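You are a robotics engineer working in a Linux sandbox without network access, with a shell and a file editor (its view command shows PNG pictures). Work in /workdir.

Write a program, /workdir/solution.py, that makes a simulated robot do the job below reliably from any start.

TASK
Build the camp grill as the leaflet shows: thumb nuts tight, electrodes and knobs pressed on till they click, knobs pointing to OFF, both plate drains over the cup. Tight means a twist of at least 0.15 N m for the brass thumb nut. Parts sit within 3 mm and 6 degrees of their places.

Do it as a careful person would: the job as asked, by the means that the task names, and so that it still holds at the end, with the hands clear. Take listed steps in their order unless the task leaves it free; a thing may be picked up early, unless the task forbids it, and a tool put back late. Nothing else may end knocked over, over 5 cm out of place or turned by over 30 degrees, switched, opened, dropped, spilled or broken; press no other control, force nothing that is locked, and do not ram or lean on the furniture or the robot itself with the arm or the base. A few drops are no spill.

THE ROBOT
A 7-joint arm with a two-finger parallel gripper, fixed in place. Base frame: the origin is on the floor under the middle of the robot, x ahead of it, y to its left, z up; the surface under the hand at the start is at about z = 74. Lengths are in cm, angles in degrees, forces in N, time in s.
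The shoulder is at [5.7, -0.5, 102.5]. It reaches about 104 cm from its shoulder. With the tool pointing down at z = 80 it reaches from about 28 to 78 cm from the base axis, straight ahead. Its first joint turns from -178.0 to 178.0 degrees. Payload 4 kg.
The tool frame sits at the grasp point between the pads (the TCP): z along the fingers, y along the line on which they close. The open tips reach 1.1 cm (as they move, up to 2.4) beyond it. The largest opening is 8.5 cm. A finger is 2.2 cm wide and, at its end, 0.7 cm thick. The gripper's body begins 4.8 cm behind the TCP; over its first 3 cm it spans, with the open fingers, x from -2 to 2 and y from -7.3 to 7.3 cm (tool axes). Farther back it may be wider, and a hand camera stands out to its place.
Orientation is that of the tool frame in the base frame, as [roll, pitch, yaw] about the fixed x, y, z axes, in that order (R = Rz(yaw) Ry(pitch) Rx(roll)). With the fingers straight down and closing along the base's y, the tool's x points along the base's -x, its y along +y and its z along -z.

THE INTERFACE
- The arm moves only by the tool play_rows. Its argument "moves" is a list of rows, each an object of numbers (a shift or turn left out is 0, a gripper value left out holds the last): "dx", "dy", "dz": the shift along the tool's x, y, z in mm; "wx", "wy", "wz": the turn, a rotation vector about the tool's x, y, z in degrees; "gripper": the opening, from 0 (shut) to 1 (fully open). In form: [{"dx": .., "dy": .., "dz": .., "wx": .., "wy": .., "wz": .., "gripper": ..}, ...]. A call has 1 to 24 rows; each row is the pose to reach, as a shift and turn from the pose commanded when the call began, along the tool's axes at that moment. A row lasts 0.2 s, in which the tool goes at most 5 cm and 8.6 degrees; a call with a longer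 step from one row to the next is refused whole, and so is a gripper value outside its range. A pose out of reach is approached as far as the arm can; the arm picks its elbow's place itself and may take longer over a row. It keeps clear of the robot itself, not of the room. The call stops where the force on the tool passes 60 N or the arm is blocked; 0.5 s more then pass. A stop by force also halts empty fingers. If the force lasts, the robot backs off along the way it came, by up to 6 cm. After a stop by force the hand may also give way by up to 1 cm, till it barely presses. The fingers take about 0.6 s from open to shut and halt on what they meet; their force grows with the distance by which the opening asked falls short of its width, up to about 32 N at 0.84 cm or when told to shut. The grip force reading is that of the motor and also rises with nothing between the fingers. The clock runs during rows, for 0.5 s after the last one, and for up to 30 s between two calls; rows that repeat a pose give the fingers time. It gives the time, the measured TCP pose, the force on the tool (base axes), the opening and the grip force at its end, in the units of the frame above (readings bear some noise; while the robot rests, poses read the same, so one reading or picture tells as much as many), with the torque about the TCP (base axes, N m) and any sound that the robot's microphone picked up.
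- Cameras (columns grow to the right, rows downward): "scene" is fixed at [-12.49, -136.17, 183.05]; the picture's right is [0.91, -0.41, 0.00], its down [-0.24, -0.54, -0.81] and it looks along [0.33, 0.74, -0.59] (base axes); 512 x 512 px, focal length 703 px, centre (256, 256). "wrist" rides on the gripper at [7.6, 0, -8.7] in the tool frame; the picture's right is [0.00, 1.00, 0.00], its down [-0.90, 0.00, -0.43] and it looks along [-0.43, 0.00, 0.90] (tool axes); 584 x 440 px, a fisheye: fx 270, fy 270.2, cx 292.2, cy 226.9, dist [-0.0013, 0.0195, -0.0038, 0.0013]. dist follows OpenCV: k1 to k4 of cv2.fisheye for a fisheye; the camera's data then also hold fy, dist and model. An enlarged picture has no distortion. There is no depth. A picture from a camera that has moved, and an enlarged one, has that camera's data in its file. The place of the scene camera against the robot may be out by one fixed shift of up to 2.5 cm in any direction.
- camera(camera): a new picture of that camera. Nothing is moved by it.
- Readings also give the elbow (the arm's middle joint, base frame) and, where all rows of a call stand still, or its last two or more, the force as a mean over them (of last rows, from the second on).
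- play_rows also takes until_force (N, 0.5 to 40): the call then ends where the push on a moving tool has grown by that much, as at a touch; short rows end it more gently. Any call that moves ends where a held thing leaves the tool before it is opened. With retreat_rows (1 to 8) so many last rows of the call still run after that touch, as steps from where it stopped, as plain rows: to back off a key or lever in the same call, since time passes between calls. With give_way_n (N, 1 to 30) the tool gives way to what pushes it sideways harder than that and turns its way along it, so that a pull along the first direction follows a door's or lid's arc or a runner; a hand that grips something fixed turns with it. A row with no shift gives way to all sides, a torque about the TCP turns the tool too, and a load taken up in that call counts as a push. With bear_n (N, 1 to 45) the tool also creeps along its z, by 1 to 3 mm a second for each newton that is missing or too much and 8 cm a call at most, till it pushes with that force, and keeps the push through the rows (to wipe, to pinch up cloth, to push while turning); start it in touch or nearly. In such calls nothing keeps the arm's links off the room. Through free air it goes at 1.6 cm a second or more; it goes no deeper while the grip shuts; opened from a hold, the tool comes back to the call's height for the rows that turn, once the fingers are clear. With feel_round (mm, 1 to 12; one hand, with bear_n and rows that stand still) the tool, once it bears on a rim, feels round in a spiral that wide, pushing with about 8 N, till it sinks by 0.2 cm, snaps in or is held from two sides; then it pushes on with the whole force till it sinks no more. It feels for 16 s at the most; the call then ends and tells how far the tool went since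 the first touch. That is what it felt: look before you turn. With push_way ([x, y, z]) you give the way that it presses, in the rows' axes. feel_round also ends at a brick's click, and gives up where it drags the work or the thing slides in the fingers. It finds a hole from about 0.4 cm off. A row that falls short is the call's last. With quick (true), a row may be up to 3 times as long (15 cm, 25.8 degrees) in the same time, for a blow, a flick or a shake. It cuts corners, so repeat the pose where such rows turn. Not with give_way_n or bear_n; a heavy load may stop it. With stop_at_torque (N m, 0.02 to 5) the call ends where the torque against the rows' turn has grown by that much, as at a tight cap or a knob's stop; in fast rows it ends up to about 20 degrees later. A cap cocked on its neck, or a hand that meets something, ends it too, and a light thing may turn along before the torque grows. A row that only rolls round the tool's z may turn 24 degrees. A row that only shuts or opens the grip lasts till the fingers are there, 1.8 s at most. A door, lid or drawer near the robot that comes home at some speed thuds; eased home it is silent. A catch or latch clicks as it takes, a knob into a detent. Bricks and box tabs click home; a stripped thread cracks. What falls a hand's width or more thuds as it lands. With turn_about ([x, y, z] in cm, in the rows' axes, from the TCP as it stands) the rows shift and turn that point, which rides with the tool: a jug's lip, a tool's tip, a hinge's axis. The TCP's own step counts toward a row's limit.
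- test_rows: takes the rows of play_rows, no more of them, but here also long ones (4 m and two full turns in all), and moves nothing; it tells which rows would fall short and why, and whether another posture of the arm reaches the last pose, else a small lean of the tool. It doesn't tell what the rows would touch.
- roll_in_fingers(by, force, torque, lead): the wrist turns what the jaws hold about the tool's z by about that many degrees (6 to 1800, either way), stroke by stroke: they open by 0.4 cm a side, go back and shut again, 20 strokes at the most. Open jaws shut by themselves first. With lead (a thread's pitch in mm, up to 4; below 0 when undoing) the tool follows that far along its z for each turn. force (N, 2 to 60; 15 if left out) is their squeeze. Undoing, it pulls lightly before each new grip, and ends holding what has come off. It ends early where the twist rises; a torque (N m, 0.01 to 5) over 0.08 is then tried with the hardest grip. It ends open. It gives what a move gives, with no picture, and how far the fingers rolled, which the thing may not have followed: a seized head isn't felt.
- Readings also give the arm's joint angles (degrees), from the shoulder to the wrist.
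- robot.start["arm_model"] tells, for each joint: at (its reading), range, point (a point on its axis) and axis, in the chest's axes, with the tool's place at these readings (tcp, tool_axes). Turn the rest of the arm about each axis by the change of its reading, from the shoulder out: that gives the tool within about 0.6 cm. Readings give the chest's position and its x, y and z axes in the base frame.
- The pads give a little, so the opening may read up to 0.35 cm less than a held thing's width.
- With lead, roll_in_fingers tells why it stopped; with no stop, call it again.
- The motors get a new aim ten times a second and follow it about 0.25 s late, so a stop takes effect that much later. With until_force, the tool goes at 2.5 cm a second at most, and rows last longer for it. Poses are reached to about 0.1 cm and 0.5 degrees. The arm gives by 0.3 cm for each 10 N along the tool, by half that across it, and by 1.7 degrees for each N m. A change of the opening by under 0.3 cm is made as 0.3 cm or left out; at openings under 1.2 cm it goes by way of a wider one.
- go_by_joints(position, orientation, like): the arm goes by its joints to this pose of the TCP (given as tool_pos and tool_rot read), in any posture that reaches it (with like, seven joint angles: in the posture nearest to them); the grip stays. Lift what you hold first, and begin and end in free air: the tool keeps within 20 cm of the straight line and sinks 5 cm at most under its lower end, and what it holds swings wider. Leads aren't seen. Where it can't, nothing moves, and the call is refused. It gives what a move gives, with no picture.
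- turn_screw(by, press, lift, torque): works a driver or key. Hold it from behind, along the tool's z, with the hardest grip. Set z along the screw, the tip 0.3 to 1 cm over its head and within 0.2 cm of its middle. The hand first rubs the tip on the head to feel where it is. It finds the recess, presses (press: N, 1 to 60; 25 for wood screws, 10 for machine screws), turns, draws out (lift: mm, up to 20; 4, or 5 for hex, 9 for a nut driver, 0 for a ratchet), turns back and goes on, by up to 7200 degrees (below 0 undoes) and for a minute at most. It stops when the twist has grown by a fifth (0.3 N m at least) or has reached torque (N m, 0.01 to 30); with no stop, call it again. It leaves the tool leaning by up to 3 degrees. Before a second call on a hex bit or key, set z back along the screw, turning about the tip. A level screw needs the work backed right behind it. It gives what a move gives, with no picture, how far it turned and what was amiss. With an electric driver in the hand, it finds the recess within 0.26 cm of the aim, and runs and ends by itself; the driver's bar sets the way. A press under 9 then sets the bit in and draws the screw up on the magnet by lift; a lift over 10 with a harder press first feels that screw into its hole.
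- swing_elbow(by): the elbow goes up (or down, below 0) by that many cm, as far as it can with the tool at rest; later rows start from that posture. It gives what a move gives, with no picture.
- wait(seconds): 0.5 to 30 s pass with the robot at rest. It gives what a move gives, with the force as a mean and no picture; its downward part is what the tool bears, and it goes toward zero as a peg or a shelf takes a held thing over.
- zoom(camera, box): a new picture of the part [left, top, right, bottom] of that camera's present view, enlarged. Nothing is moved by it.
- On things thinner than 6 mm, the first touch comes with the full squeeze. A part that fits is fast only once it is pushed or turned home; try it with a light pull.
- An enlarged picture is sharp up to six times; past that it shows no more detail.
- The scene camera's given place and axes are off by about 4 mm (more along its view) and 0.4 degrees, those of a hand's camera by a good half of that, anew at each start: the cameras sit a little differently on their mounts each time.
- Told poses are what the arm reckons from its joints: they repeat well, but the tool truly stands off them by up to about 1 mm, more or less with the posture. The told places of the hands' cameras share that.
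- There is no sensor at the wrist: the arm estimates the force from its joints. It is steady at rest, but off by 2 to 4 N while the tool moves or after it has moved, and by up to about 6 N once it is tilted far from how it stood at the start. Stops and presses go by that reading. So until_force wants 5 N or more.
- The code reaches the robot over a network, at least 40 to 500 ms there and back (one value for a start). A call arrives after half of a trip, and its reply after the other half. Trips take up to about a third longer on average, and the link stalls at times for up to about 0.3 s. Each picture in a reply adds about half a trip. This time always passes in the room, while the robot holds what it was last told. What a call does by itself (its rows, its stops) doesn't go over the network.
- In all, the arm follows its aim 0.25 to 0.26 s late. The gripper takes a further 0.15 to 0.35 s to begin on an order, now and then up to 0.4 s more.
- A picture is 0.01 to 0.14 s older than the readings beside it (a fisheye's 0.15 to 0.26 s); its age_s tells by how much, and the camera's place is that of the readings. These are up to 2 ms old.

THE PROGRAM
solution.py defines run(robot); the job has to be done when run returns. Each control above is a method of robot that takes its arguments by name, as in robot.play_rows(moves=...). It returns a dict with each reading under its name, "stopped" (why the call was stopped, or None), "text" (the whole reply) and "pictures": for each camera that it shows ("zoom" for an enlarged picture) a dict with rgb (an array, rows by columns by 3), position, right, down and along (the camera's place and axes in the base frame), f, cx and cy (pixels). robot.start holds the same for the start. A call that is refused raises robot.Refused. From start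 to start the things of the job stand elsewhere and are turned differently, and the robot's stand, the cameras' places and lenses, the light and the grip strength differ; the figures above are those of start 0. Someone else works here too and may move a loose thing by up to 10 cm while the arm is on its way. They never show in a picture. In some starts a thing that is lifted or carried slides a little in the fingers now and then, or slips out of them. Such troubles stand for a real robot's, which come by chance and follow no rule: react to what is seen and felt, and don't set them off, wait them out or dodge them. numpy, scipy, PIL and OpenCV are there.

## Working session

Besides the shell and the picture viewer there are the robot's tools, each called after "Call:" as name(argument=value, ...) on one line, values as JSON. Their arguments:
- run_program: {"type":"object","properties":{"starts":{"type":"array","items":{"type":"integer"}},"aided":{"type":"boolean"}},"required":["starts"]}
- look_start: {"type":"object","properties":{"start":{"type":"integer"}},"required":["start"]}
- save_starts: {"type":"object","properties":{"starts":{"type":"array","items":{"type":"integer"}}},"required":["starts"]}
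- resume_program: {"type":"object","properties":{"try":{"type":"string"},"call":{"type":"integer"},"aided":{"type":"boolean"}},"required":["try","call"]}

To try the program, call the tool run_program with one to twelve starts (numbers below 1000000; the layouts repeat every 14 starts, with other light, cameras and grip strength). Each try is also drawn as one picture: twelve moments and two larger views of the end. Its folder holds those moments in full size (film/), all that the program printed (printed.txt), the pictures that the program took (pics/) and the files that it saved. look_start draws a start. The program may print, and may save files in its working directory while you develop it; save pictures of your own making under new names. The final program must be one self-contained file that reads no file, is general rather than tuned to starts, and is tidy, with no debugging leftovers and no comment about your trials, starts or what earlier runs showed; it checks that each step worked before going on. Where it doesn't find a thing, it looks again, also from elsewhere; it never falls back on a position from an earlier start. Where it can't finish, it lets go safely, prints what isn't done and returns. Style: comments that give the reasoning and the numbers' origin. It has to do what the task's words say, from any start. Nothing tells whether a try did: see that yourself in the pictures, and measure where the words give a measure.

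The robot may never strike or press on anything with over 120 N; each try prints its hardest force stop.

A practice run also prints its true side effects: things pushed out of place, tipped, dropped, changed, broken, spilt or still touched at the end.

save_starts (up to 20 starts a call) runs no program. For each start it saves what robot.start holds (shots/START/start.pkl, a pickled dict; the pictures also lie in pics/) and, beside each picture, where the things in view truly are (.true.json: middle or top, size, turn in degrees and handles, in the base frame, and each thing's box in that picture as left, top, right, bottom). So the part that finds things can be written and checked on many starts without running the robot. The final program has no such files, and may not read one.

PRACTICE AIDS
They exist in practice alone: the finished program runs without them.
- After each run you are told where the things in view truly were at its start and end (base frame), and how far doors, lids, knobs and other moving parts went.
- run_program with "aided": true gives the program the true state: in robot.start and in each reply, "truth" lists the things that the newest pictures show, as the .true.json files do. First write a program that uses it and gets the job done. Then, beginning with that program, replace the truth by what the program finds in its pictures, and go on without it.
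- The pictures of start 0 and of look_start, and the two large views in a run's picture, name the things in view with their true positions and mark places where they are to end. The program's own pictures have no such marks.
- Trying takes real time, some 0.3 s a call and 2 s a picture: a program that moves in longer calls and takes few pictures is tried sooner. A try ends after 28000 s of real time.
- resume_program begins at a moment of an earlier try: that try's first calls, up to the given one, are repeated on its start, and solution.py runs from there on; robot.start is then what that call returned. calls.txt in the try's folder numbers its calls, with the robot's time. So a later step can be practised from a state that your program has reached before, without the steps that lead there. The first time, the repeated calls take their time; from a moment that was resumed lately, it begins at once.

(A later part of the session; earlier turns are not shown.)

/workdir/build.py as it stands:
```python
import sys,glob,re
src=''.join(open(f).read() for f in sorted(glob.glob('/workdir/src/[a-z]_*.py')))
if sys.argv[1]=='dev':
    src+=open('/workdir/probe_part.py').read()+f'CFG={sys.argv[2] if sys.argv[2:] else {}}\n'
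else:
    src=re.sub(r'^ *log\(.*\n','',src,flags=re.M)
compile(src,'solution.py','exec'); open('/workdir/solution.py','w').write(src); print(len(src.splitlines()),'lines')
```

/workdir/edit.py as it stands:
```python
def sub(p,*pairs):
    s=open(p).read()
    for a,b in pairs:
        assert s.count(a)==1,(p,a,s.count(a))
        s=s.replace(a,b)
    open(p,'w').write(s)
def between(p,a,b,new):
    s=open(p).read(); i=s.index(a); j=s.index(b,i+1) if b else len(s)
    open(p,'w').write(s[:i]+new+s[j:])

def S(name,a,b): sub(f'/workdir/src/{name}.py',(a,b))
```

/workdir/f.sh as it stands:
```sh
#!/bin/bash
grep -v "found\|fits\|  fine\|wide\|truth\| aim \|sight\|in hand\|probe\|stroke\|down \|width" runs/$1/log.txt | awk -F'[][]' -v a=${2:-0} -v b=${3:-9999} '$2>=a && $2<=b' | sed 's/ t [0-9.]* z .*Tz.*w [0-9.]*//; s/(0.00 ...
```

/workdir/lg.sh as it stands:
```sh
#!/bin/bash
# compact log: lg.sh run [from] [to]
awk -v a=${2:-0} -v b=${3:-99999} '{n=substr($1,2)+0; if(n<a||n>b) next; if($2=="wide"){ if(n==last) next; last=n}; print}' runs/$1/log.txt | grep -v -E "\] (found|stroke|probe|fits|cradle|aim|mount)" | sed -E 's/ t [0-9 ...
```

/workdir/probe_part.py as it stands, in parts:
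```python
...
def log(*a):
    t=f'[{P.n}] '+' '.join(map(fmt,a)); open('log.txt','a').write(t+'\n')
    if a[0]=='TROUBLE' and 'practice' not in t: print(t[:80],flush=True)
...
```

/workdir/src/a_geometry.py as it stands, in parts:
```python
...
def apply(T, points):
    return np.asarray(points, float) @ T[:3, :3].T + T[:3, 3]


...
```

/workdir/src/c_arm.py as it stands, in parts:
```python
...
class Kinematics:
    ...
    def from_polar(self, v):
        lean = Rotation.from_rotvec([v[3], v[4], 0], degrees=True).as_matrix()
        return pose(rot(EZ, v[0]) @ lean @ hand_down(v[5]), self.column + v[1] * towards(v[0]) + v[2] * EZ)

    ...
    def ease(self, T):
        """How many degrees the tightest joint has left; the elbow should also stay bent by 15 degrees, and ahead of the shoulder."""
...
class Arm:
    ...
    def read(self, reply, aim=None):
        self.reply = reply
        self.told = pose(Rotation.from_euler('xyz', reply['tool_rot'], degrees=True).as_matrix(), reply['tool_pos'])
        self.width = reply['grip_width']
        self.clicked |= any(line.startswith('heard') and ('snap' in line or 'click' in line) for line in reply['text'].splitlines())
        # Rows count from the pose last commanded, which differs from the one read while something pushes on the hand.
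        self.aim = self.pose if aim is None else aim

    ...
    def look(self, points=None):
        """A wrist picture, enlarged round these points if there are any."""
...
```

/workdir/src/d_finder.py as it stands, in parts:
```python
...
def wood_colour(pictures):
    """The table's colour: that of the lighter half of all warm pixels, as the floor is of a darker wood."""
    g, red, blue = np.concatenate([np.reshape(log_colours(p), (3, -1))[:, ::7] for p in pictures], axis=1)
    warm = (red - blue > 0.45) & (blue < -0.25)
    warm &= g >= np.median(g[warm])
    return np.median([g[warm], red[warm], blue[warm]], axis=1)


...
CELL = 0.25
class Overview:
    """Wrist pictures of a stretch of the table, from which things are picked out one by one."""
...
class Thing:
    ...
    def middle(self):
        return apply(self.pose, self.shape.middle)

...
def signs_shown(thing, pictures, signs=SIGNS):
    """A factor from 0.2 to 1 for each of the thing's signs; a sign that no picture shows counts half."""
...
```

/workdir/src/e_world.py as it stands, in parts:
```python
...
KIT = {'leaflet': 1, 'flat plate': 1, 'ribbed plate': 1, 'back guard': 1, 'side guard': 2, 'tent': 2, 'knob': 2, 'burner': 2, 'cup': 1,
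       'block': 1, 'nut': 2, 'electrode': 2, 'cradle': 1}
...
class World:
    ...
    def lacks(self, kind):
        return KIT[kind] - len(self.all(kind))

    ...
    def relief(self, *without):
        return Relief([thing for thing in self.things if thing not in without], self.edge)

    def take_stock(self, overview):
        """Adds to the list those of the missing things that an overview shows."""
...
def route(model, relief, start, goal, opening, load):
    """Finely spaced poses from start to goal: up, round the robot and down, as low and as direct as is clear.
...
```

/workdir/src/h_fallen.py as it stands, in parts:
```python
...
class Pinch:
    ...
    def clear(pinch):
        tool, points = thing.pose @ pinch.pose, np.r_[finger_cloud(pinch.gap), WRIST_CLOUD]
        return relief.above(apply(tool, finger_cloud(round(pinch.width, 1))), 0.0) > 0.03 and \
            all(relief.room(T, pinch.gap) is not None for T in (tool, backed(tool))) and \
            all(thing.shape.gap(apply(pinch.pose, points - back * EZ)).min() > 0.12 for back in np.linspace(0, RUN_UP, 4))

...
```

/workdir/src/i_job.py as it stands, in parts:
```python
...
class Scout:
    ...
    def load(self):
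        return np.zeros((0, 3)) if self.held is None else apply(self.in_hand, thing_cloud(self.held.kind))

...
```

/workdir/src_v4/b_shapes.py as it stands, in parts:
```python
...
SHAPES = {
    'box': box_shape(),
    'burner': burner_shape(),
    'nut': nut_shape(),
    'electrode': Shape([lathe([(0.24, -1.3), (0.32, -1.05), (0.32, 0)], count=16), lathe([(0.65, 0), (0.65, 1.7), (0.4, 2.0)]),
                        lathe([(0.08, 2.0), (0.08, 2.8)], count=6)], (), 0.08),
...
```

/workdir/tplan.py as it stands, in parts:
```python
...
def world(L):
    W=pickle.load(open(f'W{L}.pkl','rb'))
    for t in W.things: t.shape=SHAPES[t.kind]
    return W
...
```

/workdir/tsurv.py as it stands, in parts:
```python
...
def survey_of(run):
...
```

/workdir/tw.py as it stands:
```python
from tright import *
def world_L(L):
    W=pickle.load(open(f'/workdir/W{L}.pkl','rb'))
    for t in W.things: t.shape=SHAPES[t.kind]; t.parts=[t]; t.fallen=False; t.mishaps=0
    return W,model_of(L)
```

```bash
cd /workdir && cat > e6.py <<'E'
from edit import *
S('d_finder', """            tried.append((shown * signs_shown(thing, views), thing))
        shown, thing = max(tried, key=lambda x: x[0])
""", """            tried.append((shown * signs_shown(thing, views), shown, thing))
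        _, shown, thing = max(tried, key=lambda x: x[0])  # from afar, the signs are good enough only to choose between readings
""")
S('d_finder', """        cells = np.rint((corners - self.low) / CELL)[:, ::-1].astype(np.int32)
        self.area = cv2.fillConvexPoly(np.zeros(self.area.shape, np.uint8), cells, 1) > 0
""", """        \"\"\"Looks no more beyond the table's corners, nor beyond the arm's reach.\"\"\"
        cells = np.rint((corners - self.low) / CELL)[:, ::-1].astype(np.int32)
        points = self.low + CELL * np.indices(self.area.shape).transpose(1, 2, 0)
        self.area = (cv2.fillConvexPoly(np.zeros(self.area.shape, np.uint8), cells, 1) > 0) & (np.linalg.norm(points, axis=-1) < 106)
""")
E
PYTHONPATH=.:$PYTHONPATH python3 e6.py
cat > tsurv3.py <<'E'
from tsurv import *
runs=[r.split('/')[-1] for r in sorted(glob.glob('runs/03[56]_start*'))+sorted(glob.glob('runs/02[567]_start*'))] if len(sys.argv)<3 else sys.argv[2:]
runs=runs[int(sys.argv[1])::2] if sys.argv[1]!='a' else runs
_rec=dev.recognise; OUT=[]
def rec2(O,look,count):
    if look in ('plate','knob','burner','electrode','nut'):
        f=_rec(O,look,count+2); s=''
        for sc,th in f:
            d=min([np.linalg.norm(th.middle[:2]-apply(t.pose,SHAPES[t.kind].middle)[:2]) for t in W0.things if t.kind==th.kind])
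            s+=f"{'*' if d<1.5 else ' '}{sc*100:.0f}"
        OUT.append(look[:3]+s)
    return _rec(O,look,count)
dev.recognise=rec2; dev.log=lambda *a:None
for run in runs:
    try: pics,box=survey_of(run)
    except Exception as e: continue
    L=int(run.split('start')[1])%14; OUT.clear()
    W0=pickle.load(open(f'W{L}.pkl','rb'))
    wood=wood_colour(pics); O=Overview(pics,(-40,-100),(120,110),box[2,3],wood)
    W=World(Thing('box',box),wood,O); W.take_stock(O); print(run[-2:],' | '.join(OUT),[k for k in KIT if W.lacks(k)],flush=True)
E
export PYTHONPATH=.:$PYTHONPATH; python3 tsurv3.py 0 > o1.txt 2>&1 & python3 tsurv3.py 1 > o2.txt 2>&1; wait; cat o1.txt o2.txt
```

```text
38 pla*60*54 6 | kno*45*39 | bur*39*39 24 18 | nut*34*32 | ele*32*20 6 []
40 pla*63*60 3 | kno*46*42 | bur*37*35 18 17 | nut*38*34 | ele*30*30 []
42 pla*59*56 | kno*41*39 | bur*40*36 28 28 | nut*42*29 | ele*33*30 8 8 ['cradle']
44 pla*61*58 7 4 | kno*42*40 | bur*39*35 25 24 | nut*43*38 | ele*27*21 ['cradle']
46 pla*60*60 8 | kno*37*27 | bur*42*41 27 21 | nut*39*21 | ele*29*26 11 8 ['cradle']
32 pla*62*59 | kno*38*38 | bur*43*42 19 17 | nut*38*34 | ele*33*33 11 8 ['cradle']
34 pla*54*52 9 4 | kno*40*33 | bur*35*33 29 20 | nut*43*35 | ele*37*33 ['cradle']
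36 pla*59*58 6 | kno*42*31 | bur*35*34 27 22 | nut*36*29 | ele*24*21 []
39 pla*63*62 | kno*42*33 | bur*44*42 29 24 | nut*44*35 | ele*36*24 []
41 pla*61*57 5 | kno*32*27 | bur*37*31 25 24 | nut*39*30 | ele*25*24 []
43 pla*63*62 | kno*40*35 | bur*47*38 26 25 | nut*42*36 | ele*34*25 9 2 ['cradle']
45 pla*61*59 7 | kno*47*38 | bur*39*37 20 18 | nut*37*35 | ele*36*25 9 []
47 pla*63*60 9 | kno*40*37 | bur*41*34 26 18 | nut*35*24 | ele*34*32 ['cradle']
31 pla*60*59 7 | kno*45*41 | bur*44*39 23 20 | nut*37*36 | ele*35*21 []
33 pla*61*58 8 3 | kno*41*35 | bur*32 31*29 18 | nut*32*27 | ele*36*30 26 19 []
35 pla*58*54 7 6 | kno*37*28 | bur*40*36 28 24 | nut*38*35 | ele*24*18 []
37 pla*62*55 4 | kno*47*35 | bur*44*39 25 19 | nut*40*38 | ele*39*30 []
```

```bash
cd /workdir && cat > e6.py <<'E'
from edit import *
S('d_finder', """        _, shown, thing = max(tried, key=lambda x: x[0])  # from afar, the signs are good enough only to choose between readings
        found.append((shown * np.sqrt(colour), thing, colour))
""", """        with_signs, shown, thing = max(tried, key=lambda x: x[0])
        # From afar, an electrode's thin shank hardly shows: it may choose between the readings, but not speak against both.
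        found.append(((shown if look == 'electrode' else with_signs) * np.sqrt(colour), thing, colour))
""")
S('e_world', "'electrode': 0.06, 'cradle'", "'electrode': 0.12, 'cradle'")
S('e_world', """    radii = [far] + [r for r in (far - 3, 64, 52, 42) if 40 < r < far]
    for rise, radius in sorted(itertools.product((0, 1.5, 3, 6, 10, 15, 22), radii), key=lambda x: x[0] + (far - x[1]) / 2):
        tops = [np.r_[v[0], min(v[1], radius), max(a[2], b[2]) + rise, v[3:]] for v in (a, b)]
""", """    radii = [far] + [r for r in (far - 3, 64, 52, 42) if 40 < r < far]
    # Close to the robot the hand cannot go high, so the way may also have to slant outward.
    ways = itertools.product((0, 1.5, 3, 6, 10, 15, 22), radii, [0] + [r for r in (33, 40) if r > min(a[1], b[1])])
    for rise, radius, inner in sorted(ways, key=lambda x: x[0] + (far - x[1]) / 2 + x[2] / 10):
        tops = [np.r_[v[0], max(inner, min(v[1], radius)), max(a[2], b[2]) + rise, v[3:]] for v in (a, b)]
""")
S('i_job', """        if abs(arm.reply['joint angles'][2]) > 50:
""", """        if abs(arm.reply['joint angles'][2]) > 50 or self.model.ease(arm.pose) < 0:
""")
S('i_job', """        for look, where in looks[:1] + [(self.look_over, 9)] + looks[1:8] + [(self.look_over, -9)] + looks[8:]:
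""", """        first = int(kind in world.lost)
        for look, where in looks[:first] + [(self.look_over, 9)] + looks[first:8] + [(self.look_over, -9)] + looks[8:]:
""")
E
PYTHONPATH=.:$PYTHONPATH python3 e6.py
cat > troute.py <<'E'
from tw import *
import time
W,K=world_L(2); R=W.relief(); rng=np.random.default_rng(0); bad=0; t0=time.time()
for r0,z0 in ((28,95.25),(28,102),(28,105.3),(28,87),(25,84),(31,98)):
    a=K.from_polar([21,r0,z0,0,-2,0]); res=[]
    for g in ([21,46,107,0,0,0],[-30,62,88,0,-20,0],[50,28,86,0,-5,0],[-40,28,95,0,0,0],[0,70,84,0,-10,90]):
        try: p=route(K,R,a,K.from_polar(g),8.5,np.zeros((0,3))); res.append(round(max(T[2,3] for T in p)))
        except Trouble: res.append(None)
    print(r0,z0,round(K.ease(a),1),res)
print(time.time()-t0)
E
PYTHONPATH=.:$PYTHONPATH python3 troute.py
```

```text
28 95.25 1.9 [107, 95, 95, 95, 95]
28 102 -3.1 [107, 102, 102, 102, 102]
28 105.3 -4.7 [107, 105, 105, 105, 105]
28 87 12.1 [107, 88, 87, 95, 88]
25 84 4.8 [107, 88, 86, 95, 90]
31 98 3.5 [107, 98, 98, 98, 98]
0.71230149269104
```

```bash
cd /workdir && cat > anom.py <<'E'
import sys,re,glob
for run in sys.argv[1:]:
  for d in sorted(glob.glob(f'runs/{run}*')):
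    out=[]; kind=''
    try: lines=open(d+'/log.txt').read().splitlines()
    except: continue
    for l in lines:
        w=l.split(); n=w[0]; v=[float(x) for x in re.findall(r'-?\d+\.?\d*',l[len(n):])]
        if w[1]=='take': kind=w[3] if w[2]=='fallen' else w[2]
        if w[1]=='aim' and (v[0] or v[1]): out.append(f'{n}nudge {kind}')
        if w[1]=='landed' and v[0]>dict(burner=.35,nut=.95,electrode=.6,tent=.3,knob=.85,cup=.6,flat=.4,ribbed=.4,back=1.6,side=1.6)[kind]: out.append(f'{n}rim {kind} {v[0]}')
        if w[1]=='press' and v[0]>21: out.append(f'{n}press30 {kind}')
        if w[1]=='check' and (max(map(abs,v[:3]))>(.5 if 'guard' in l else .2) or max(map(abs,v[3:6]))>3.5 or v[6]<.35): out.append(l[:75])
        if w[1]=='inspect' and v[-1]<.42: out.append(f'{n}insp {w[2]} {v[-1]}')
        if w[1]=='sight' and (v[-1]<.45 or max(map(abs,v[:2]))>.25): out.append(f'{n}sight {kind} {v[0]} {v[1]} {v[-1]}')
        if w[1]=='in' and (v[6]<.3 or max(map(abs,v[:3]))>.45): out.append(f'{n}inhand {kind} {v[:3]} {v[6]}')
        if w[1]=='tight' and not 1900<v[0]<2500: out.append(l)
        if w[1] in('TROUBLE','no','refused','drawn','box'): out.append(re.sub(r' t \d.*','',l)[:60])
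    print(d[5:],'; '.join(out))
E
python3 anom.py 036_start42 036_start43 036_start45 036_start46 036_start47
```

```text
036_start42 [503] check side guard (0.01 0.16 0.08) (3.96 -0.05 -0.07) 0.77
036_start43 [16] refused (106.35 52.00 107.00 0.00 -25.00 0.00) 0 it fou; [17] refused (106.35 52.00 107.00 0.00 -25.00 0.00) 7 it fou; [18] refused (106.35 52.00 107.00 0.00 -25.00 0.00) 14 it fo; [74] TROUBLE it slipped out of the fingers; [146] TROUBLE the fingers missed the nut; [154] TROUBLE the nut is not where it was; [392] TROUBLE the hand cannot get at the electrode; [401] TROUBLE the electrode is not where it was; [423] refused (96.70 38.00 107.00 0.00 0.00 0.00) 0 it found; [424] refused (96.70 38.00 107.00 0.00 0.00 0.00) 7 it found; [427] refused (114.70 52.00 107.00 0.00 -25.00 0.00) 0 it fo; [428] refused (114.70 52.00 107.00 0.00 -25.00 0.00) 7 it fo; [429] refused (114.70 52.00 107.00 0.00 -25.00 0.00) 14 it f; [431] refused (96.76 48.00 104.00 0.00 0.00 0.00) 0 it found; [550] TROUBLE it slipped out of the fingers; [692] TROUBLE it slipped out of the fingers; [716] drawn 8.53 (60.77 63.88 75.28 0.00 0.00 -71.61) (-11.4; [727] drawn 8.53 (70.13 58.91 75.28 0.00 0.00 2.98) (-22.48 ; [739] drawn 8.53 (91.96 53.88 75.28 0.00 0.00 -159.16) (-1.8; [751] drawn 8.53 (93.40 57.21 75.28 0.00 0.00 -71.33) (-5.66
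036_start45 [69]insp nut 0.39; [221]rim electrode 1.34; [237]sight electrode 0.04 -0.08 0.44; [354]rim cup 1.23; [377]sight flat -0.09 -0.0 0.44; [437] check back guard (0.13 0.00 0.20) (-4.80 -0.19 0.04) 0.83
036_start46 [240]sight electrode 0.09 0.12 0.43; [431] check back guard (0.01 -0.02 -0.01) (-3.59 0.02 0.17) 0.77; [452] check side guard (-0.01 0.13 -0.00) (3.84 0.60 0.06) 0.79
036_start47 [16] refused (108.76 52.00 107.00 0.00 -25.00 0.00) 0 it fou; [17] refused (108.76 52.00 107.00 0.00 -25.00 0.00) 7 it fou; [18] refused (108.76 52.00 107.00 0.00 -25.00 0.00) 14 it fo; [76]insp nut 0.35; [300]rim electrode 1.3; [496] check flat plate (-0.27 -0.02 0.20) (-0.10 -1.57 -0.09) 0.58; [584]sight side -0.0 -0.05 0.41
```

```bash
cd /workdir && python3 build.py dev "{}"; grep refused runs/036_start43/log.txt | head -2
```

```text
2629 lines
[16] refused (106.35 52.00 107.00 0.00 -25.00 0.00) 0 it found no way there; nothing moved
[17] refused (106.35 52.00 107.00 0.00 -25.00 0.00) 7 it found no way there; nothing moved
```

Call:
run_program(starts=[48,49,50,51,52,53,54,55])

```text
start 48: the program ran to its end; ended at 1162 s after 533 calls; force stops 0; side effects: none; picture: runs/037_start48/film.png
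truly, at the start (base frame, cm): green fire box middle [48.6, -6.6, 77.7], turned -90.0 degrees; burner tube middle [72.0, 14.6, 74.9], turned 1.0 degrees; heat tent middle [41.4, -28.9, 75.1], turned -90.0 degrees; flat cooking plate middle [58.8, 19.7, 75.3], turned -93.0 degrees; burner tube middle [44.7, 20.0, 75.5], turned 180.0 degrees; heat tent middle [41.2, -35.5, 75.1], turned -90.0 degrees; ribbed cooking plate middle [70.9, -41.3, 75.3], turned -95.0 degrees; side wind guard middle [59.8, 38.4, 78.6], turned -5.0 degrees; side wind guard middle [59.5, 34.9, 78.6], turned -5.0 degrees; back wind guard middle [59.3, 31.4, 78.6], turned -5.0 degrees; drip cup middle [45.4, 44.8, 75.8], turned -128.0 degrees; brass thumb nut middle [58.8, -58.4, 75.0], turned -111.0 degrees; spark electrode middle [43.2, -42.0, 74.6], turned 95.0 degrees; grey gas knob middle [36.0, -42.5, 75.4], turned 76.0 degrees; brass thumb nut middle [55.4, -34.9, 75.0], turned -167.0 degrees; spark electrode middle [46.4, -54.6, 74.6], turned -79.0 degrees
truly, at the end (base frame, cm): green fire box middle [48.6, -6.6, 77.7], turned -90.0 degrees; flat cooking plate middle [50.4, 1.1, 82.1], turned -90.0 degrees; ribbed cooking plate middle [50.6, -14.3, 82.1], turned -90.0 degrees; side wind guard middle [50.9, 9.5, 82.0], turned 1.0 degrees; side wind guard middle [51.1, -22.5, 82.0], turned 0.0 degrees; back wind guard middle [60.6, -6.5, 82.0], turned -89.0 degrees; drip cup middle [39.7, -6.7, 79.2], turned -90.0 degrees; grey gas knob middle [38.8, 2.5, 81.2], turned -89.0 degrees; grey gas knob middle [38.9, -15.9, 81.2], turned -89.0 degrees; electrode block middle [52.0, -47.5, 74.9], turned -90.0 degrees; leaflet middle [88.2, -4.4, 87.3], turned -90.0 degrees
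[71] TROUBLE the fingers missed the nut t 169.60 z 77.42 F (0.70 0.80 -0.50) Tz 
[79] TROUBLE the nut is not where it was t 180.60 z 84.45 F (-0.30 0.70 -0.40) T
The grill is built.
calls 533 real 1406 cpu 111

start 49: the program ran to its end; ended at 1194 s after 529 calls; force stops 0; side effects: none; picture: runs/037_start49/film.png
truly, at the start (base frame, cm): green fire box middle [48.2, 1.7, 77.7], turned -94.0 degrees; burner tube middle [31.3, 12.1, 74.9], turned -178.0 degrees; heat tent middle [36.9, -21.5, 75.1], turned -79.0 degrees; flat cooking plate middle [56.4, 29.4, 75.3], turned -96.0 degrees; burner tube middle [36.1, 51.4, 74.9], turned -116.0 degrees; heat tent middle [34.7, -33.2, 75.1], turned 172.0 degrees; ribbed cooking plate middle [56.1, -25.5, 75.3], turned -91.0 degrees; side wind guard middle [52.5, 48.2, 78.6], turned 0.0 degrees; side wind guard middle [52.5, 44.7, 78.6], turned 0.0 degrees; back wind guard middle [52.5, 41.2, 78.6], turned 0.0 degrees; drip cup middle [36.2, 39.2, 75.8], turned -45.0 degrees; brass thumb nut middle [61.4, -54.0, 75.0], turned -100.0 degrees; spark electrode middle [45.0, -49.1, 74.6], turned 99.0 degrees; grey gas knob middle [37.3, -44.4, 75.4], turned 82.0 degrees; brass thumb nut middle [40.8, -31.0, 75.0], turned 167.0 degrees; spark electrode middle [58.5, -49.5, 74.6], turned 140.0 degrees
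truly, at the end (base frame, cm): green fire box middle [48.3, 1.7, 77.7], turned -94.0 degrees; flat cooking plate middle [50.6, 9.3, 82.1], turned -94.0 degrees; ribbed cooking plate middle [49.6, -6.2, 82.1], turned -94.0 degrees; side wind guard middle [49.6, -14.3, 82.0], turned -4.0 degrees; side wind guard middle [51.9, 17.3, 82.0], turned -4.0 degrees; back wind guard middle [60.1, 0.9, 82.0], turned 86.0 degrees; drip cup middle [39.4, 2.3, 79.2], turned -94.0 degrees; grey gas knob middle [37.9, -6.8, 81.2], turned -94.0 degrees; grey gas knob middle [39.2, 11.6, 81.2], turned -94.0 degrees; burner block middle [36.5, 27.0, 74.7], turned -90.0 degrees; leaflet middle [86.0, -4.5, 87.3], turned -88.0 degrees; guard block middle [52.5, 44.5, 75.0], turned -90.0 degrees
The grill is built.
calls 529 real 1484 cpu 92

start 50: the program ran to its end; ended at 1170 s after 523 calls; force stops 0; side effects: none; picture: runs/037_start50/film.png
truly, at the start (base frame, cm): green fire box middle [49.9, -1.1, 77.7], turned -92.0 degrees; burner tube middle [47.3, 30.2, 74.9], turned -171.0 degrees; heat tent middle [37.0, -29.8, 75.1], turned -24.0 degrees; flat cooking plate middle [60.8, 27.7, 75.3], turned 177.0 degrees; burner tube middle [38.9, 30.8, 75.5], turned -172.0 degrees; heat tent middle [49.6, -53.5, 75.1], turned 178.0 degrees; ribbed cooking plate middle [53.1, -30.8, 75.3], turned -88.0 degrees; side wind guard middle [52.5, 48.2, 78.6], turned 0.0 degrees; side wind guard middle [52.5, 44.7, 78.6], turned 0.0 degrees; back wind guard middle [52.5, 41.2, 78.6], turned 0.0 degrees; drip cup middle [54.0, 57.2, 75.8], turned -93.0 degrees; brass thumb nut middle [69.2, -26.5, 75.0], turned -17.0 degrees; spark electrode middle [62.0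, -47.2, 74.6], turned 179.0 degrees; grey gas knob middle [67.5, -36.4, 75.4], turned 92.0 degrees; brass thumb nut middle [80.9, -39.7, 75.0], turned 101.0 degrees; spark electrode middle [66.2, -12.7, 74.6], turned -150.0 degrees
truly, at the end (base frame, cm): green fire box middle [49.9, -1.1, 77.7], turned -92.0 degrees; flat cooking plate middle [52.0, 6.6, 82.1], turned -91.0 degrees; ribbed cooking plate middle [51.6, -8.9, 82.1], turned -92.0 degrees; side wind guard middle [51.8, -17.0, 82.0], turned -2.0 degrees; side wind guard middle [52.9, 14.8, 82.0], turned -2.0 degrees; back wind guard middle [61.7, -1.4, 82.0], turned 88.0 degrees; drip cup middle [40.9, -0.8, 79.2], turned -92.0 degrees; grey gas knob middle [39.9, -9.9, 81.2], turned -91.0 degrees; grey gas knob middle [40.4, 8.4, 81.2], turned -92.0 degrees; leaflet middle [86.0, 4.5, 87.3], turned -88.0 degrees; electrode block middle [47.0, -42.5, 74.9], turned -90.0 degrees
The grill is built.
calls 523 real 1431 cpu 91

start 51: the program ran to its end; ended at 1096 s after 541 calls; force stops 0; side effects: none; picture: runs/037_start51/film.png
truly, at the start (base frame, cm): green fire box middle [51.6, 3.4, 77.7], turned -90.0 degrees; burner tube middle [41.6, 33.2, 75.5], turned 155.0 degrees; heat tent middle [40.2, -18.4, 75.1], turned -89.0 degrees; flat cooking plate middle [64.0, 29.8, 75.3], turned -87.0 degrees; burner tube middle [46.1, 31.0, 75.5], turned 155.0 degrees; heat tent middle [39.9, -28.8, 75.1], turned -148.0 degrees; ribbed cooking plate middle [58.0, -25.2, 75.3], turned -88.0 degrees; side wind guard middle [56.1, 58.1, 78.6], turned 14.0 degrees; side wind guard middle [56.9, 54.7, 78.6], turned 14.0 degrees; back wind guard middle [57.8, 51.4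, 78.6], turned 14.0 degrees; drip cup middle [38.5, 56.0, 75.8], turned 136.0 degrees; brass thumb nut middle [59.4, -43.8, 75.0], turned -77.0 degrees; spark electrode middle [73.6, -8.9, 74.6], turned -173.0 degrees; grey gas knob middle [41.3, -45.6, 75.4], turned -25.0 degrees; brass thumb nut middle [70.8, -15.9, 75.0], turned 67.0 degrees; spark electrode middle [34.4, -5.8, 74.6], turned 28.0 degrees
truly, at the end (base frame, cm): green fire box middle [51.6, 3.4, 77.7], turned -90.0 degrees; flat cooking plate middle [53.5, 11.1, 82.1], turned -90.0 degrees; ribbed cooking plate middle [53.5, -4.4, 82.1], turned -90.0 degrees; side wind guard middle [54.2, -12.5, 82.0], turned -180.0 degrees; side wind guard middle [54.1, 19.2, 82.0], turned 0.0 degrees; back wind guard middle [63.4, 3.4, 82.0], turned 90.0 degrees; drip cup middle [42.7, 3.3, 79.2], turned 90.0 degrees; grey gas knob middle [41.9, -5.9, 81.2], turned -90.0 degrees; grey gas knob middle [41.9, 12.5, 81.2], turned -90.0 degrees; leaflet middle [88.6, -6.3, 87.3], turned -89.0 degrees; electrode block middle [52.0, -37.5, 74.9], turned -90.0 degrees
The grill is built.
calls 541 real 1340 cpu 84

start 52: the program ran to its end; ended at 1131 s after 504 calls; force stops 0; side effects: none; picture: runs/037_start52/film.png
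truly, at the start (base frame, cm): green fire box middle [46.6, 3.7, 77.7], turned -85.0 degrees; burner tube middle [28.4, 12.5, 74.9], turned 1.0 degrees; heat tent middle [32.3, -21.3, 75.1], turned 173.0 degrees; flat cooking plate middle [50.7, 33.9, 75.3], turned 79.0 degrees; burner tube middle [33.8, 30.0, 75.5], turned -175.0 degrees; heat tent middle [38.5, -49.4, 75.1], turned -72.0 degrees; ribbed cooking plate middle [49.6, -24.2, 75.3], turned -96.0 degrees; side wind guard middle [47.8, 55.6, 78.6], turned 4.0 degrees; side wind guard middle [48.1, 52.2, 78.6], turned 4.0 degrees; back wind guard middle [48.4, 48.7, 78.6], turned 4.0 degrees; drip cup middle [31.5, 45.8, 75.8], turned -162.0 degrees; brass thumb nut middle [64.2, -19.2, 75.0], turned 47.0 degrees; spark electrode middle [34.1, -31.1, 74.6], turned 173.0 degrees; grey gas knob middle [30.0, -37.7, 75.4], turned -145.0 degrees; brass thumb nut middle [69.3, -34.0, 75.0], turned -68.0 degrees; spark electrode middle [73.2, -37.9, 74.6], turned 180.0 degrees
truly, at the end (base frame, cm): green fire box middle [46.6, 3.7, 77.7], turned -85.0 degrees; flat cooking plate middle [47.9, 11.6, 82.1], turned -85.0 degrees; ribbed cooking plate middle [49.2, -3.8, 82.1], turned -85.0 degrees; side wind guard middle [47.8, 19.7, 82.0], turned -175.0 degrees; side wind guard middle [50.5, -11.8, 82.0], turned 5.0 degrees; back wind guard middle [58.5, 4.8, 82.0], turned 95.0 degrees; drip cup middle [37.7, 3.0, 79.2], turned 95.0 degrees; grey gas knob middle [36.2, 12.1, 81.2], turned -85.0 degrees; grey gas knob middle [37.7, -6.2, 81.2], turned -85.0 degrees; leaflet middle [76.6, 11.3, 87.3], turned -88.0 degrees; burner block middle [31.0, 31.3, 74.7], turned -85.0 degrees
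The grill is built.
calls 504 real 1426 cpu 83

start 53: the program ran to its end; ended at 1500 s after 582 calls; force stops 0; side effects: none; picture: runs/037_start53/film.png
truly, at the start (base frame, cm): green fire box middle [54.1, 22.8, 77.7], turned -179.0 degrees; burner tube middle [33.4, 14.8, 74.9], turned 4.0 degrees; heat tent middle [35.3, 1.0, 75.1], turned -84.0 degrees; flat cooking plate middle [53.2, 46.6, 75.3], turned 85.0 degrees; burner tube middle [37.3, 47.4, 75.5], turned -173.0 degrees; heat tent middle [42.2, -33.5, 75.1], turned 68.0 degrees; ribbed cooking plate middle [54.0, -10.4, 75.3], turned -87.0 degrees; side wind guard middle [44.0, 67.1, 78.6], turned 11.0 degrees; side wind guard middle [44.6, 63.7, 78.6], turned 11.0 degrees; back wind guard middle [45.3, 60.2, 78.6], turned 11.0 degrees; drip cup middle [58.6, 72.6, 75.8], turned 79.0 degrees; brass thumb nut middle [55.7, 5.3, 75.0], turned 149.0 degrees; spark electrode middle [63.3, -32.1, 74.6], turned 134.0 degrees; grey gas knob middle [35.5, -11.3, 75.4], turned -130.0 degrees; brass thumb nut middle [36.9, -19.9, 75.0], turned -43.0 degrees; spark electrode middle [67.8, 1.0, 74.6], turned 144.0 degrees
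truly, at the end (base frame, cm): green fire box middle [54.1, 22.8, 77.7], turned -179.0 degrees; flat cooking plate middle [61.9, 21.2, 82.1], turned -178.0 degrees; ribbed cooking plate middle [46.4, 20.7, 82.1], turned -179.0 degrees; side wind guard middle [70.0, 20.8, 82.0], turned 92.0 degrees; side wind guard middle [38.3, 19.8, 82.0], turned -88.0 degrees; back wind guard middle [54.5, 11.0, 82.0], turned -179.0 degrees; drip cup middle [53.8, 31.7, 79.2], turned -178.0 degrees; grey gas knob middle [63.0, 32.7, 81.2], turned -179.0 degrees; grey gas knob middle [44.6, 32.3, 81.2], turned -178.0 degrees; leaflet middle [84.1, 20.3, 87.3], turned -95.0 degrees
[399] TROUBLE the hand cannot get at the cup t 1053.00 z 88.07 F (-0.60 -0.10 -1
The grill is built.
calls 582 real 1704 cpu 110

start 54: the program ran to its end; ended at 1427 s after 576 calls; force stops 0; side effects: none; picture: runs/037_start54/film.png
truly, at the start (base frame, cm): green fire box middle [42.8, 23.5, 77.7], turned -87.0 degrees; burner tube middle [28.8, 50.8, 75.5], turned -172.0 degrees; heat tent middle [30.3, 1.2, 75.1], turned -86.0 degrees; flat cooking plate middle [49.7, 53.9, 75.3], turned -93.0 degrees; burner tube middle [25.4, 27.9, 74.9], turned -4.0 degrees; heat tent middle [30.3, -16.8, 75.1], turned -147.0 degrees; ribbed cooking plate middle [48.3, -3.8, 75.3], turned -88.0 degrees; side wind guard middle [51.5, 76.4, 78.6], turned -24.0 degrees; side wind guard middle [50.0, 73.2, 78.6], turned -24.0 degrees; back wind guard middle [48.6, 70.0, 78.6], turned -24.0 degrees; drip cup middle [33.0, 65.9, 75.8], turned 106.0 degrees; brass thumb nut middle [59.3, -14.8, 75.0], turned -60.0 degrees; spark electrode middle [33.7, -8.4, 74.6], turned -27.0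 degrees; grey gas knob middle [43.3, -29.4, 75.4], turned -107.0 degrees; brass thumb nut middle [63.8, -0.8, 75.0], turned 148.0 degrees; spark electrode middle [71.7, -19.9, 74.6], turned 84.0 degrees
truly, at the end (base frame, cm): green fire box middle [42.8, 23.5, 77.7], turned -88.0 degrees; flat cooking plate middle [44.3, 31.3, 82.1], turned -88.0 degrees; ribbed cooking plate middle [45.1, 15.9, 82.1], turned -88.0 degrees; side wind guard middle [46.1, 7.5, 82.0], turned -177.0 degrees; side wind guard middle [44.6, 39.4, 82.0], turned 2.0 degrees; drip cup middle [33.9, 23.1, 79.2], turned 92.0 degrees; grey gas knob middle [33.5, 13.9, 81.2], turned -87.0 degrees; grey gas knob middle [32.7, 32.3, 81.2], turned -88.0 degrees; guard block middle [49.9, 73.1, 75.0], turned -114.0 degrees; burner block middle [31.1, 52.8, 74.7], turned -82.0 degrees
[46] TROUBLE the hand cannot get at the burner t 129.90 z 83.63 F (0.20 -1.40 -0
[256] TROUBLE the fingers missed the electrode t 695.70 z 76.74 F (-0.60 -0.80 0
[264] TROUBLE the electrode is not where it was t 707.90 z 82.76 F (0.90 -0.90 -
The grill is built.
calls 576 real 1701 cpu 125

start 55: the program ran to its end; ended at 1466 s after 575 calls; force stops 0; side effects: none; picture: runs/037_start55/film.png
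truly, at the start (base frame, cm): green fire box middle [50.1, 26.4, 77.7], turned -137.0 degrees; burner tube middle [26.9, 45.8, 74.9], turned 28.0 degrees; heat tent middle [57.6, 4.8, 75.1], turned -25.0 degrees; flat cooking plate middle [38.4, 56.0, 75.3], turned 131.0 degrees; burner tube middle [36.4, 36.8, 74.9], turned 128.0 degrees; heat tent middle [61.3, -3.1, 75.1], turned -45.0 degrees; ribbed cooking plate middle [73.8, 15.7, 75.3], turned -47.0 degrees; side wind guard middle [15.5, 68.7, 78.6], turned 35.0 degrees; side wind guard middle [17.5, 65.8, 78.6], turned 35.0 degrees; back wind guard middle [19.5, 63.0, 78.6], turned 35.0 degrees; drip cup middle [10.1, 43.9, 75.8], turned 3.0 degrees; brass thumb nut middle [94.3, 2.1, 75.0], turned 116.0 degrees; spark electrode middle [84.4, 0.1, 74.6], turned -46.0 degrees; grey gas knob middle [70.2, -8.2, 75.4], turned -45.0 degrees; brass thumb nut middle [85.1, -13.8, 75.0], turned -172.0 degrees; spark electrode middle [75.9, 2.1, 74.6], turned 22.0 degrees
truly, at the end (base frame, cm): green fire box middle [50.1, 26.4, 77.7], turned -137.0 degrees; flat cooking plate middle [57.0, 30.2, 82.1], turned -137.0 degrees; ribbed cooking plate middle [45.9, 19.7, 82.1], turned -137.0 degrees; side wind guard middle [63.4, 35.4, 82.0], turned -47.0 degrees; side wind guard middle [40.0, 13.5, 82.0], turned -47.0 degrees; back wind guard middle [58.4, 17.6, 82.0], turned 43.0 degrees; drip cup middle [44.0, 32.9, 79.2], turned -136.0 degrees; grey gas knob middle [36.8, 27.2, 81.2], turned -137.0 degrees; grey gas knob middle [50.1, 39.8, 81.2], turned -137.0 degrees; leaflet middle [74.5, 47.1, 87.3], turned -41.0 degrees
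[172] TROUBLE it slipped out of the fingers t 487.20 z 81.36 F (0.50 0.50 2.60) 
[200] TROUBLE it slipped out of the fingers t 552.30 z 78.95 F (-0.60 0.20 -1.60
The grill is built.
calls 575 real 1677 cpu 132
```

```bash
cd /workdir; python3 anom.py 037 | sed -E 's/\[[0-9]+\] refused [^;]*; ?//g'; W=150 ./f.sh 037_start54 28 90;  W=150 ./f.sh 037_start55 160 260
```

```text
037_start48 [71] TROUBLE the fingers missed the nut; [79] TROUBLE the nut is not where it was; [414]rim cup 1.19; [446] check flat plate (-0.22 0.12 0.19) (0.69 -0.54 0.07) 0.70; [465]sight ribbed -0.3 0.0 0.53; [465] check ribbed plate (-0.04 0.10 0.22) (0.21 -0.87 -0.22) 0.67; [479]sight back 0.26 -0.05 0.49; [501]sight side 0.38 0.03 0.64
037_start49 [406]rim cup 1.22; [412]rim cup 1.15; [416]nudge cup; [528] check side guard (0.09 0.08 0.04) (4.10 0.30 -0.01) 0.83
037_start50 [436] check flat plate (-0.23 0.00 0.06) (-0.27 -1.69 0.15) 0.63; [456] check ribbed plate (0.16 0.06 0.27) (0.28 -1.00 -0.33) 0.55; [479] check back guard (0.01 0.02 0.28) (-4.27 -0.02 0.20) 0.82
037_start51 [450] check flat plate (-0.23 0.05 0.07) (-0.01 -1.31 -0.05) 0.67; [493] check back guard (0.09 -0.18 -0.12) (-5.29 0.35 0.03) 0.73; [515] check side guard (0.12 0.10 0.13) (4.25 0.16 -0.01) 0.86
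037_start52 [79]rim nut 1.04; [153]rim nut 1.12; [367]rim cup 1.13; [373]rim cup 1.11; [377]nudge cup; [379]rim cup 1.13; [383]nudge cup; [503] check side guard (0.00 0.15 0.03) (3.75 0.02 0.24) 0.81
037_start53 [68]insp nut 0.36; [148]insp nut 0.39; [307]inhand electrode [-0.48, -0.16, 0.07] 0.44; [399] TROUBLE the hand cannot get at the cup; [448]sight cup -0.03 0.06 0.43; [546]rim side 1.75; [550]nudge side
037_start54 [46] TROUBLE the hand cannot get at the burner; [157]rim nut 1.11; [256] TROUBLE the fingers missed the electrode; [264] TROUBLE the electrode is not where it was; [448] check flat plate (-0.27 -0.08 0.26) (0.19 0.72 -0.05) 0.69
037_start55 [163]insp nut 0.41; [172] TROUBLE it slipped out of the fingers; [200] TROUBLE it slipped out of the fingers; [336]sight electrode -0.03 0.23 0.43; [456]inhand cup [0.26, -0.03, 0.63] 0.58; [552] check side guard (-0.09 0.09 0.01) (3.78 0.30 0.07) 0.85; [574] check side guard (0.04 0.09 0.11) (4.29 0.14 0.11) 0.80
[28] take burner (0) (54.13 33.15 76.58 -2.15 -3.54 34.64) -> (22.67 40.94 79.77 0.00 0.00 -19.99)
[30] inspect burner (-0.21 -0.03 0.01) (-1.65 2.38 -2.56) 0.72
[42] landed -0.01 (0.01 -0.02)  S
[46] check burner (0.04 -0.01 -0.07) (-0.05 -0.07 -0.08) 0.56
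[46] TROUBLE the hand cannot get at the burner  
[54] examine burner 1.44 (28.73 50.75 75.51) (-0.11 -0.15 0.62) tilt 3.46
[54] take fallen burner Grasp 1.80 (66.25 56.42 77.30 2.93 1.84 -148.05) -> (40.06 48.42 79.77 0.00 0.00 -37.38) tilt 0.00
[69] landed -0.01 (0.04 0.01)  S
[73] check burner (-0.02 0.00 -0.08) (-0.03 0.00 0.26) 0.61
[73] take nut (0) (-15.56 55.38 77.35 0.00 0.00 12.10) -> (35.67 53.98 81.55 0.00 0.00 -3.00)
[75] inspect nut (-0.02 -0.02 0.00) (0.00 0.00 3.19) 0.46
[87] landed 0.62 (-0.07 -0.02)  S
[160] take nut (4 0) (1.22 87.35 76.83 -1.41 -41.98 -1.92) -> (99.01 58.41 76.83 36.66 -20.50 60.78)
[163] inspect nut (0.04 0.15 0.00) (0.00 0.00 -1.81) 0.41
[172] TROUBLE it slipped out of the fingers  S
[189] examine nut 0.66 (0.79 59.95 75.01) (-0.02 0.04 -0.05) tilt 1.84
[195] examine nut 0.60 (0.82 59.93 74.98) (0.02 -0.02 -0.04) tilt 1.37
[195] take fallen nut Grasp 2.15 (94.95 60.16 77.39 0.00 0.00 -3.15) -> (19.55 46.34 81.57 0.00 0.00 -36.46) tilt 0.00
[200] TROUBLE it slipped out of the fingers  S
[214] examine nut 0.68 (0.72 59.93 74.99) (0.10 -0.00 -0.03) tilt 1.16
[220] examine nut 0.63 (0.71 59.92 74.97) (-0.01 -0.01 -0.02) tilt 1.15
[220] take fallen nut Grasp 2.15 (95.05 60.17 77.38 0.00 0.00 -4.91) -> (19.55 46.34 81.57 0.00 0.00 -36.46) tilt 0.00
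[234] landed 0.68 (0.00 -0.02)  S
```

```bash
cd /workdir && grep -h "check .* plate" runs/03[567]*/log.txt | cut -c1-80 | sort -k3,3 | awk '{print $3,$5,$6,$7,$8,$9,$10,$11}' | column -c 160; grep -n -A3 "^def near" src/a_geometry.py; awk '{n=substr($1,2)+0; if(n>=360&&n<=395) print}' runs/037_start52/log.txt | cut -c1-110; ls runs/037_start54 | grep o0448
```

```text
72:def near(A, B, cm, degrees):
73-    return np.linalg.norm((A - B)[:3, 3]) < cm and np.linalg.norm(rotvec(inv(A) @ B)) < degrees
74-
75-
[364] in hand (-0.21 0.05 0.01) (-0.25 -0.78 -0.11) 0.63 0.00
[364] sight (0.06 -0.02 0.02) 0.04 0.60
[365] aim (0 0) (-0.02 0.05 2.64) (0.15 -0.11 -0.29)
[367] landed 1.13 (0.00 0.01) t 864.80 z 82.92 F (-0.10 1.30 1.30) Tz 0.22 w 5.59  S
[370] in hand (-0.04 -0.03 0.04) (-0.03 0.12 0.22) 0.67 0.00
[370] sight (0.03 -0.00 -0.02) 0.02 0.61
[371] aim (0 0) (-0.02 0.02 2.56) (0.14 -0.23 0.02)
[373] landed 1.11 (0.04 0.04) t 872.50 z 82.90 F (-0.80 1.80 1.40) Tz 0.19 w 5.59  S
[376] in hand (0.03 -0.00 -0.04) (-0.09 0.24 -0.06) 0.61 0.00
[376] sight (0.05 0.00 0.00) 0.04 0.62
[377] aim (0.00 0.12) (0.01 -0.03 2.62) (-0.26 -0.10 0.06)
[379] landed 1.13 (0.03 0.08) t 880.50 z 82.90 F (-0.50 0.90 0.90) Tz 0.18 w 5.59  S
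[382] in hand (0.02 0.05 -0.05) (-0.07 0.84 0.01) 0.64 0.00
[382] sight (0.07 -0.04 0.02) 0.01 0.62
[383] aim (-0.00 -0.12) (0.04 -0.01 2.60) (0.04 0.18 0.09)
[385] landed 0.02 (0.05 0.00) t 889.60 z 81.75 F (0.20 0.40 0.50) Tz 0.12 w 5.59  S
[390] sight (0.07 -0.04 0.03) 0.04 0.72
[390] check cup (-0.01 -0.09 -0.05) (-0.29 0.20 0.10) 0.74
[390] take flat plate (0) (32.13 50.16 77.56 0.00 0.00 136.73) -> (24.57 45.75 84.26 0.00 0.00 -19.77)
[393] fits (0.79 0.75) (0.83 0.22)
[393] inspect flat plate (0.06 0.07 0.00) (0.00 0.00 -0.14) 0.79
o0448_1_x.jpg
o0448_2_box.jpg
o0448_3_flatplate.jpgbash: column: command not found
```

```bash
cd /workdir && grep "check .* plate" runs/03[567]*/log.txt | sed -E 's/runs.03._start//; s/.log.txt//; s/check //; s/ plate//' | sort -k2,2 | paste - - | cut -c1-170; W=130 ./lg.sh 037_start54 430 475
```

```text
38:[404] flat (-0.21 0.08 0.12) (-0.02 -1.45 -0.02) 0.62	39:[485] flat (-0.02 -0.06 0.15) (-0.26 0.61 -0.12) 0.69
40:[428] flat (-0.26 -0.09 0.27) (-0.06 -0.43 0.06) 0.56	40:[448] flat (-0.19 0.01 0.13) (-0.03 -1.53 -0.06) 0.62
41:[564] flat (-0.24 -0.05 0.23) (-0.79 0.53 -0.50) 0.60	41:[585] flat (-0.23 0.04 0.16) (0.12 -1.47 -0.08) 0.63
42:[460] flat (-0.19 -0.01 0.11) (0.23 -1.48 -0.06) 0.60	43:[639] flat (-0.07 0.00 0.14) (-0.35 0.74 0.24) 0.70
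45:[384] flat (-0.01 -0.04 0.07) (-0.12 0.25 0.39) 0.77	46:[381] flat (-0.10 -0.04 0.06) (-0.04 -0.43 0.27) 0.61
47:[496] flat (-0.27 -0.02 0.20) (-0.10 -1.57 -0.09) 0.58	47:[516] flat (-0.06 -0.06 0.10) (-0.11 -0.19 0.22) 0.59
48:[446] flat (-0.22 0.12 0.19) (0.69 -0.54 0.07) 0.70	49:[443] flat (-0.03 -0.02 0.04) (-0.18 0.47 0.20) 0.72
50:[436] flat (-0.23 0.00 0.06) (-0.27 -1.69 0.15) 0.63	51:[450] flat (-0.23 0.05 0.07) (-0.01 -1.31 -0.05) 0.67
52:[414] flat (-0.11 0.03 0.13) (0.33 -0.33 0.59) 0.63	53:[499] flat (-0.13 -0.08 0.20) (-0.23 0.45 -0.05) 0.55
54:[448] flat (-0.27 -0.08 0.26) (0.19 0.72 -0.05) 0.69	54:[467] flat (-0.20 -0.02 0.12) (0.02 -1.69 -0.10) 0.67
55:[508] flat (0.00 0.03 0.16) (-0.16 1.05 -0.08) 0.65	38:[424] ribbed (0.02 -0.00 0.16) (0.38 -0.51 0.20) 0.62
39:[464] ribbed (0.01 -0.01 0.09) (0.29 -0.65 -0.22) 0.60	40:[468] ribbed (0.05 0.03 0.07) (0.11 -0.24 -0.12) 0.58
41:[543] ribbed (0.01 0.00 0.12) (0.09 -0.65 -0.28) 0.60	42:[440] ribbed (-0.03 0.01 0.11) (0.30 -0.36 0.01) 0.59
43:[660] ribbed (-0.01 0.00 0.11) (0.03 -0.53 -0.18) 0.70	45:[404] ribbed (0.05 0.09 0.11) (0.33 -0.41 -0.27) 0.59
46:[407] ribbed (0.00 0.08 0.06) (-0.00 0.27 0.07) 0.58	47:[474] ribbed (-0.01 -0.01 0.20) (-0.45 -0.89 0.27) 0.57
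48:[465] ribbed (-0.04 0.10 0.22) (0.21 -0.87 -0.22) 0.67	49:[463] ribbed (0.19 0.02 0.19) (0.22 -0.34 -0.16) 0.58
50:[456] ribbed (0.16 0.06 0.27) (0.28 -1.00 -0.33) 0.55	51:[470] ribbed (-0.01 0.01 0.01) (-0.14 0.40 0.06) 0.65
52:[434] ribbed (0.01 0.04 0.19) (0.45 -0.28 -0.06) 0.64	53:[478] ribbed (0.03 0.02 0.13) (0.37 -0.61 -0.48) 0.55
54:[487] ribbed (-0.06 0.04 -0.01) (0.26 0.27 -0.17) 0.65	55:[486] ribbed (-0.03 0.08 0.11) (0.12 -0.25 -0.13) 0.59
[430] inspect flat plate (-0.03 0.09 0.0) (0.0 0.0 -0.17) 0.71
[433] down -0.03 (0.07 -0.01 -0.03)
[434] width 0.39 24.70
[437] in hand (0.02 0.02 0.02) (-0.23 0.18 0.2) 0.77 2.37
[441] in hand (-0.03 0.02 0.01) (0.13 -0.08 -0.11) 0.69 2.37
[441] sight (-0.0 -0.04 0.02) 0.06 0.66
[444] landed 0.07 (0.03 0.06) z 84.57 F (1.0 -0.2 -1.5) w 0.45  S
[448] sight (0.03 -0.01 0.01) -0.01 0.68
[448] check flat plate (-0.27 -0.08 0.26) (0.19 0.72 -0.05) 0.69
[448] take flat plate (0) (45.35 54.61 84.57 0.4 -0.63 -42.72) -> (45.12 54.52 84.21 0.0 0.0 -42.45)
[450] inspect flat plate (0.15 -0.07 0.0) (0.0 -0.0 -0.04) 0.68
[452] down -0.24 (-0.02 0.05 -0.24)
[453] width 0.39 24.70
[456] in hand (0.04 0.02 0.01) (2.72 0.05 -0.13) 0.73 0.00
[460] in hand (-0.03 0.0 0.0) (-0.25 -0.03 -0.1) 0.71 0.00
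[460] sight (0.06 -0.06 0.03) 0.05 0.63
[463] landed 0.31 (0.0 0.05) z 84.32 F (1.3 -0.6 -2.9) w 0.39  S
[467] sight (0.06 -0.04 0.01) 0.02 0.66
[467] check flat plate (-0.2 -0.02 0.12) (0.02 -1.69 -0.1) 0.67
[467] take ribbed plate (0) (-14.58 44.51 77.51 0.0 0.0 16.39) -> (11.99 40.77 84.21 0.0 0.0 -9.31)
[469] inspect ribbed plate (-0.02 -0.03 0.0) (0.0 0.0 0.1) 0.66
[472] down 0.01 (0.07 0.02 0.01)
[473] width 0.39 25.00
```

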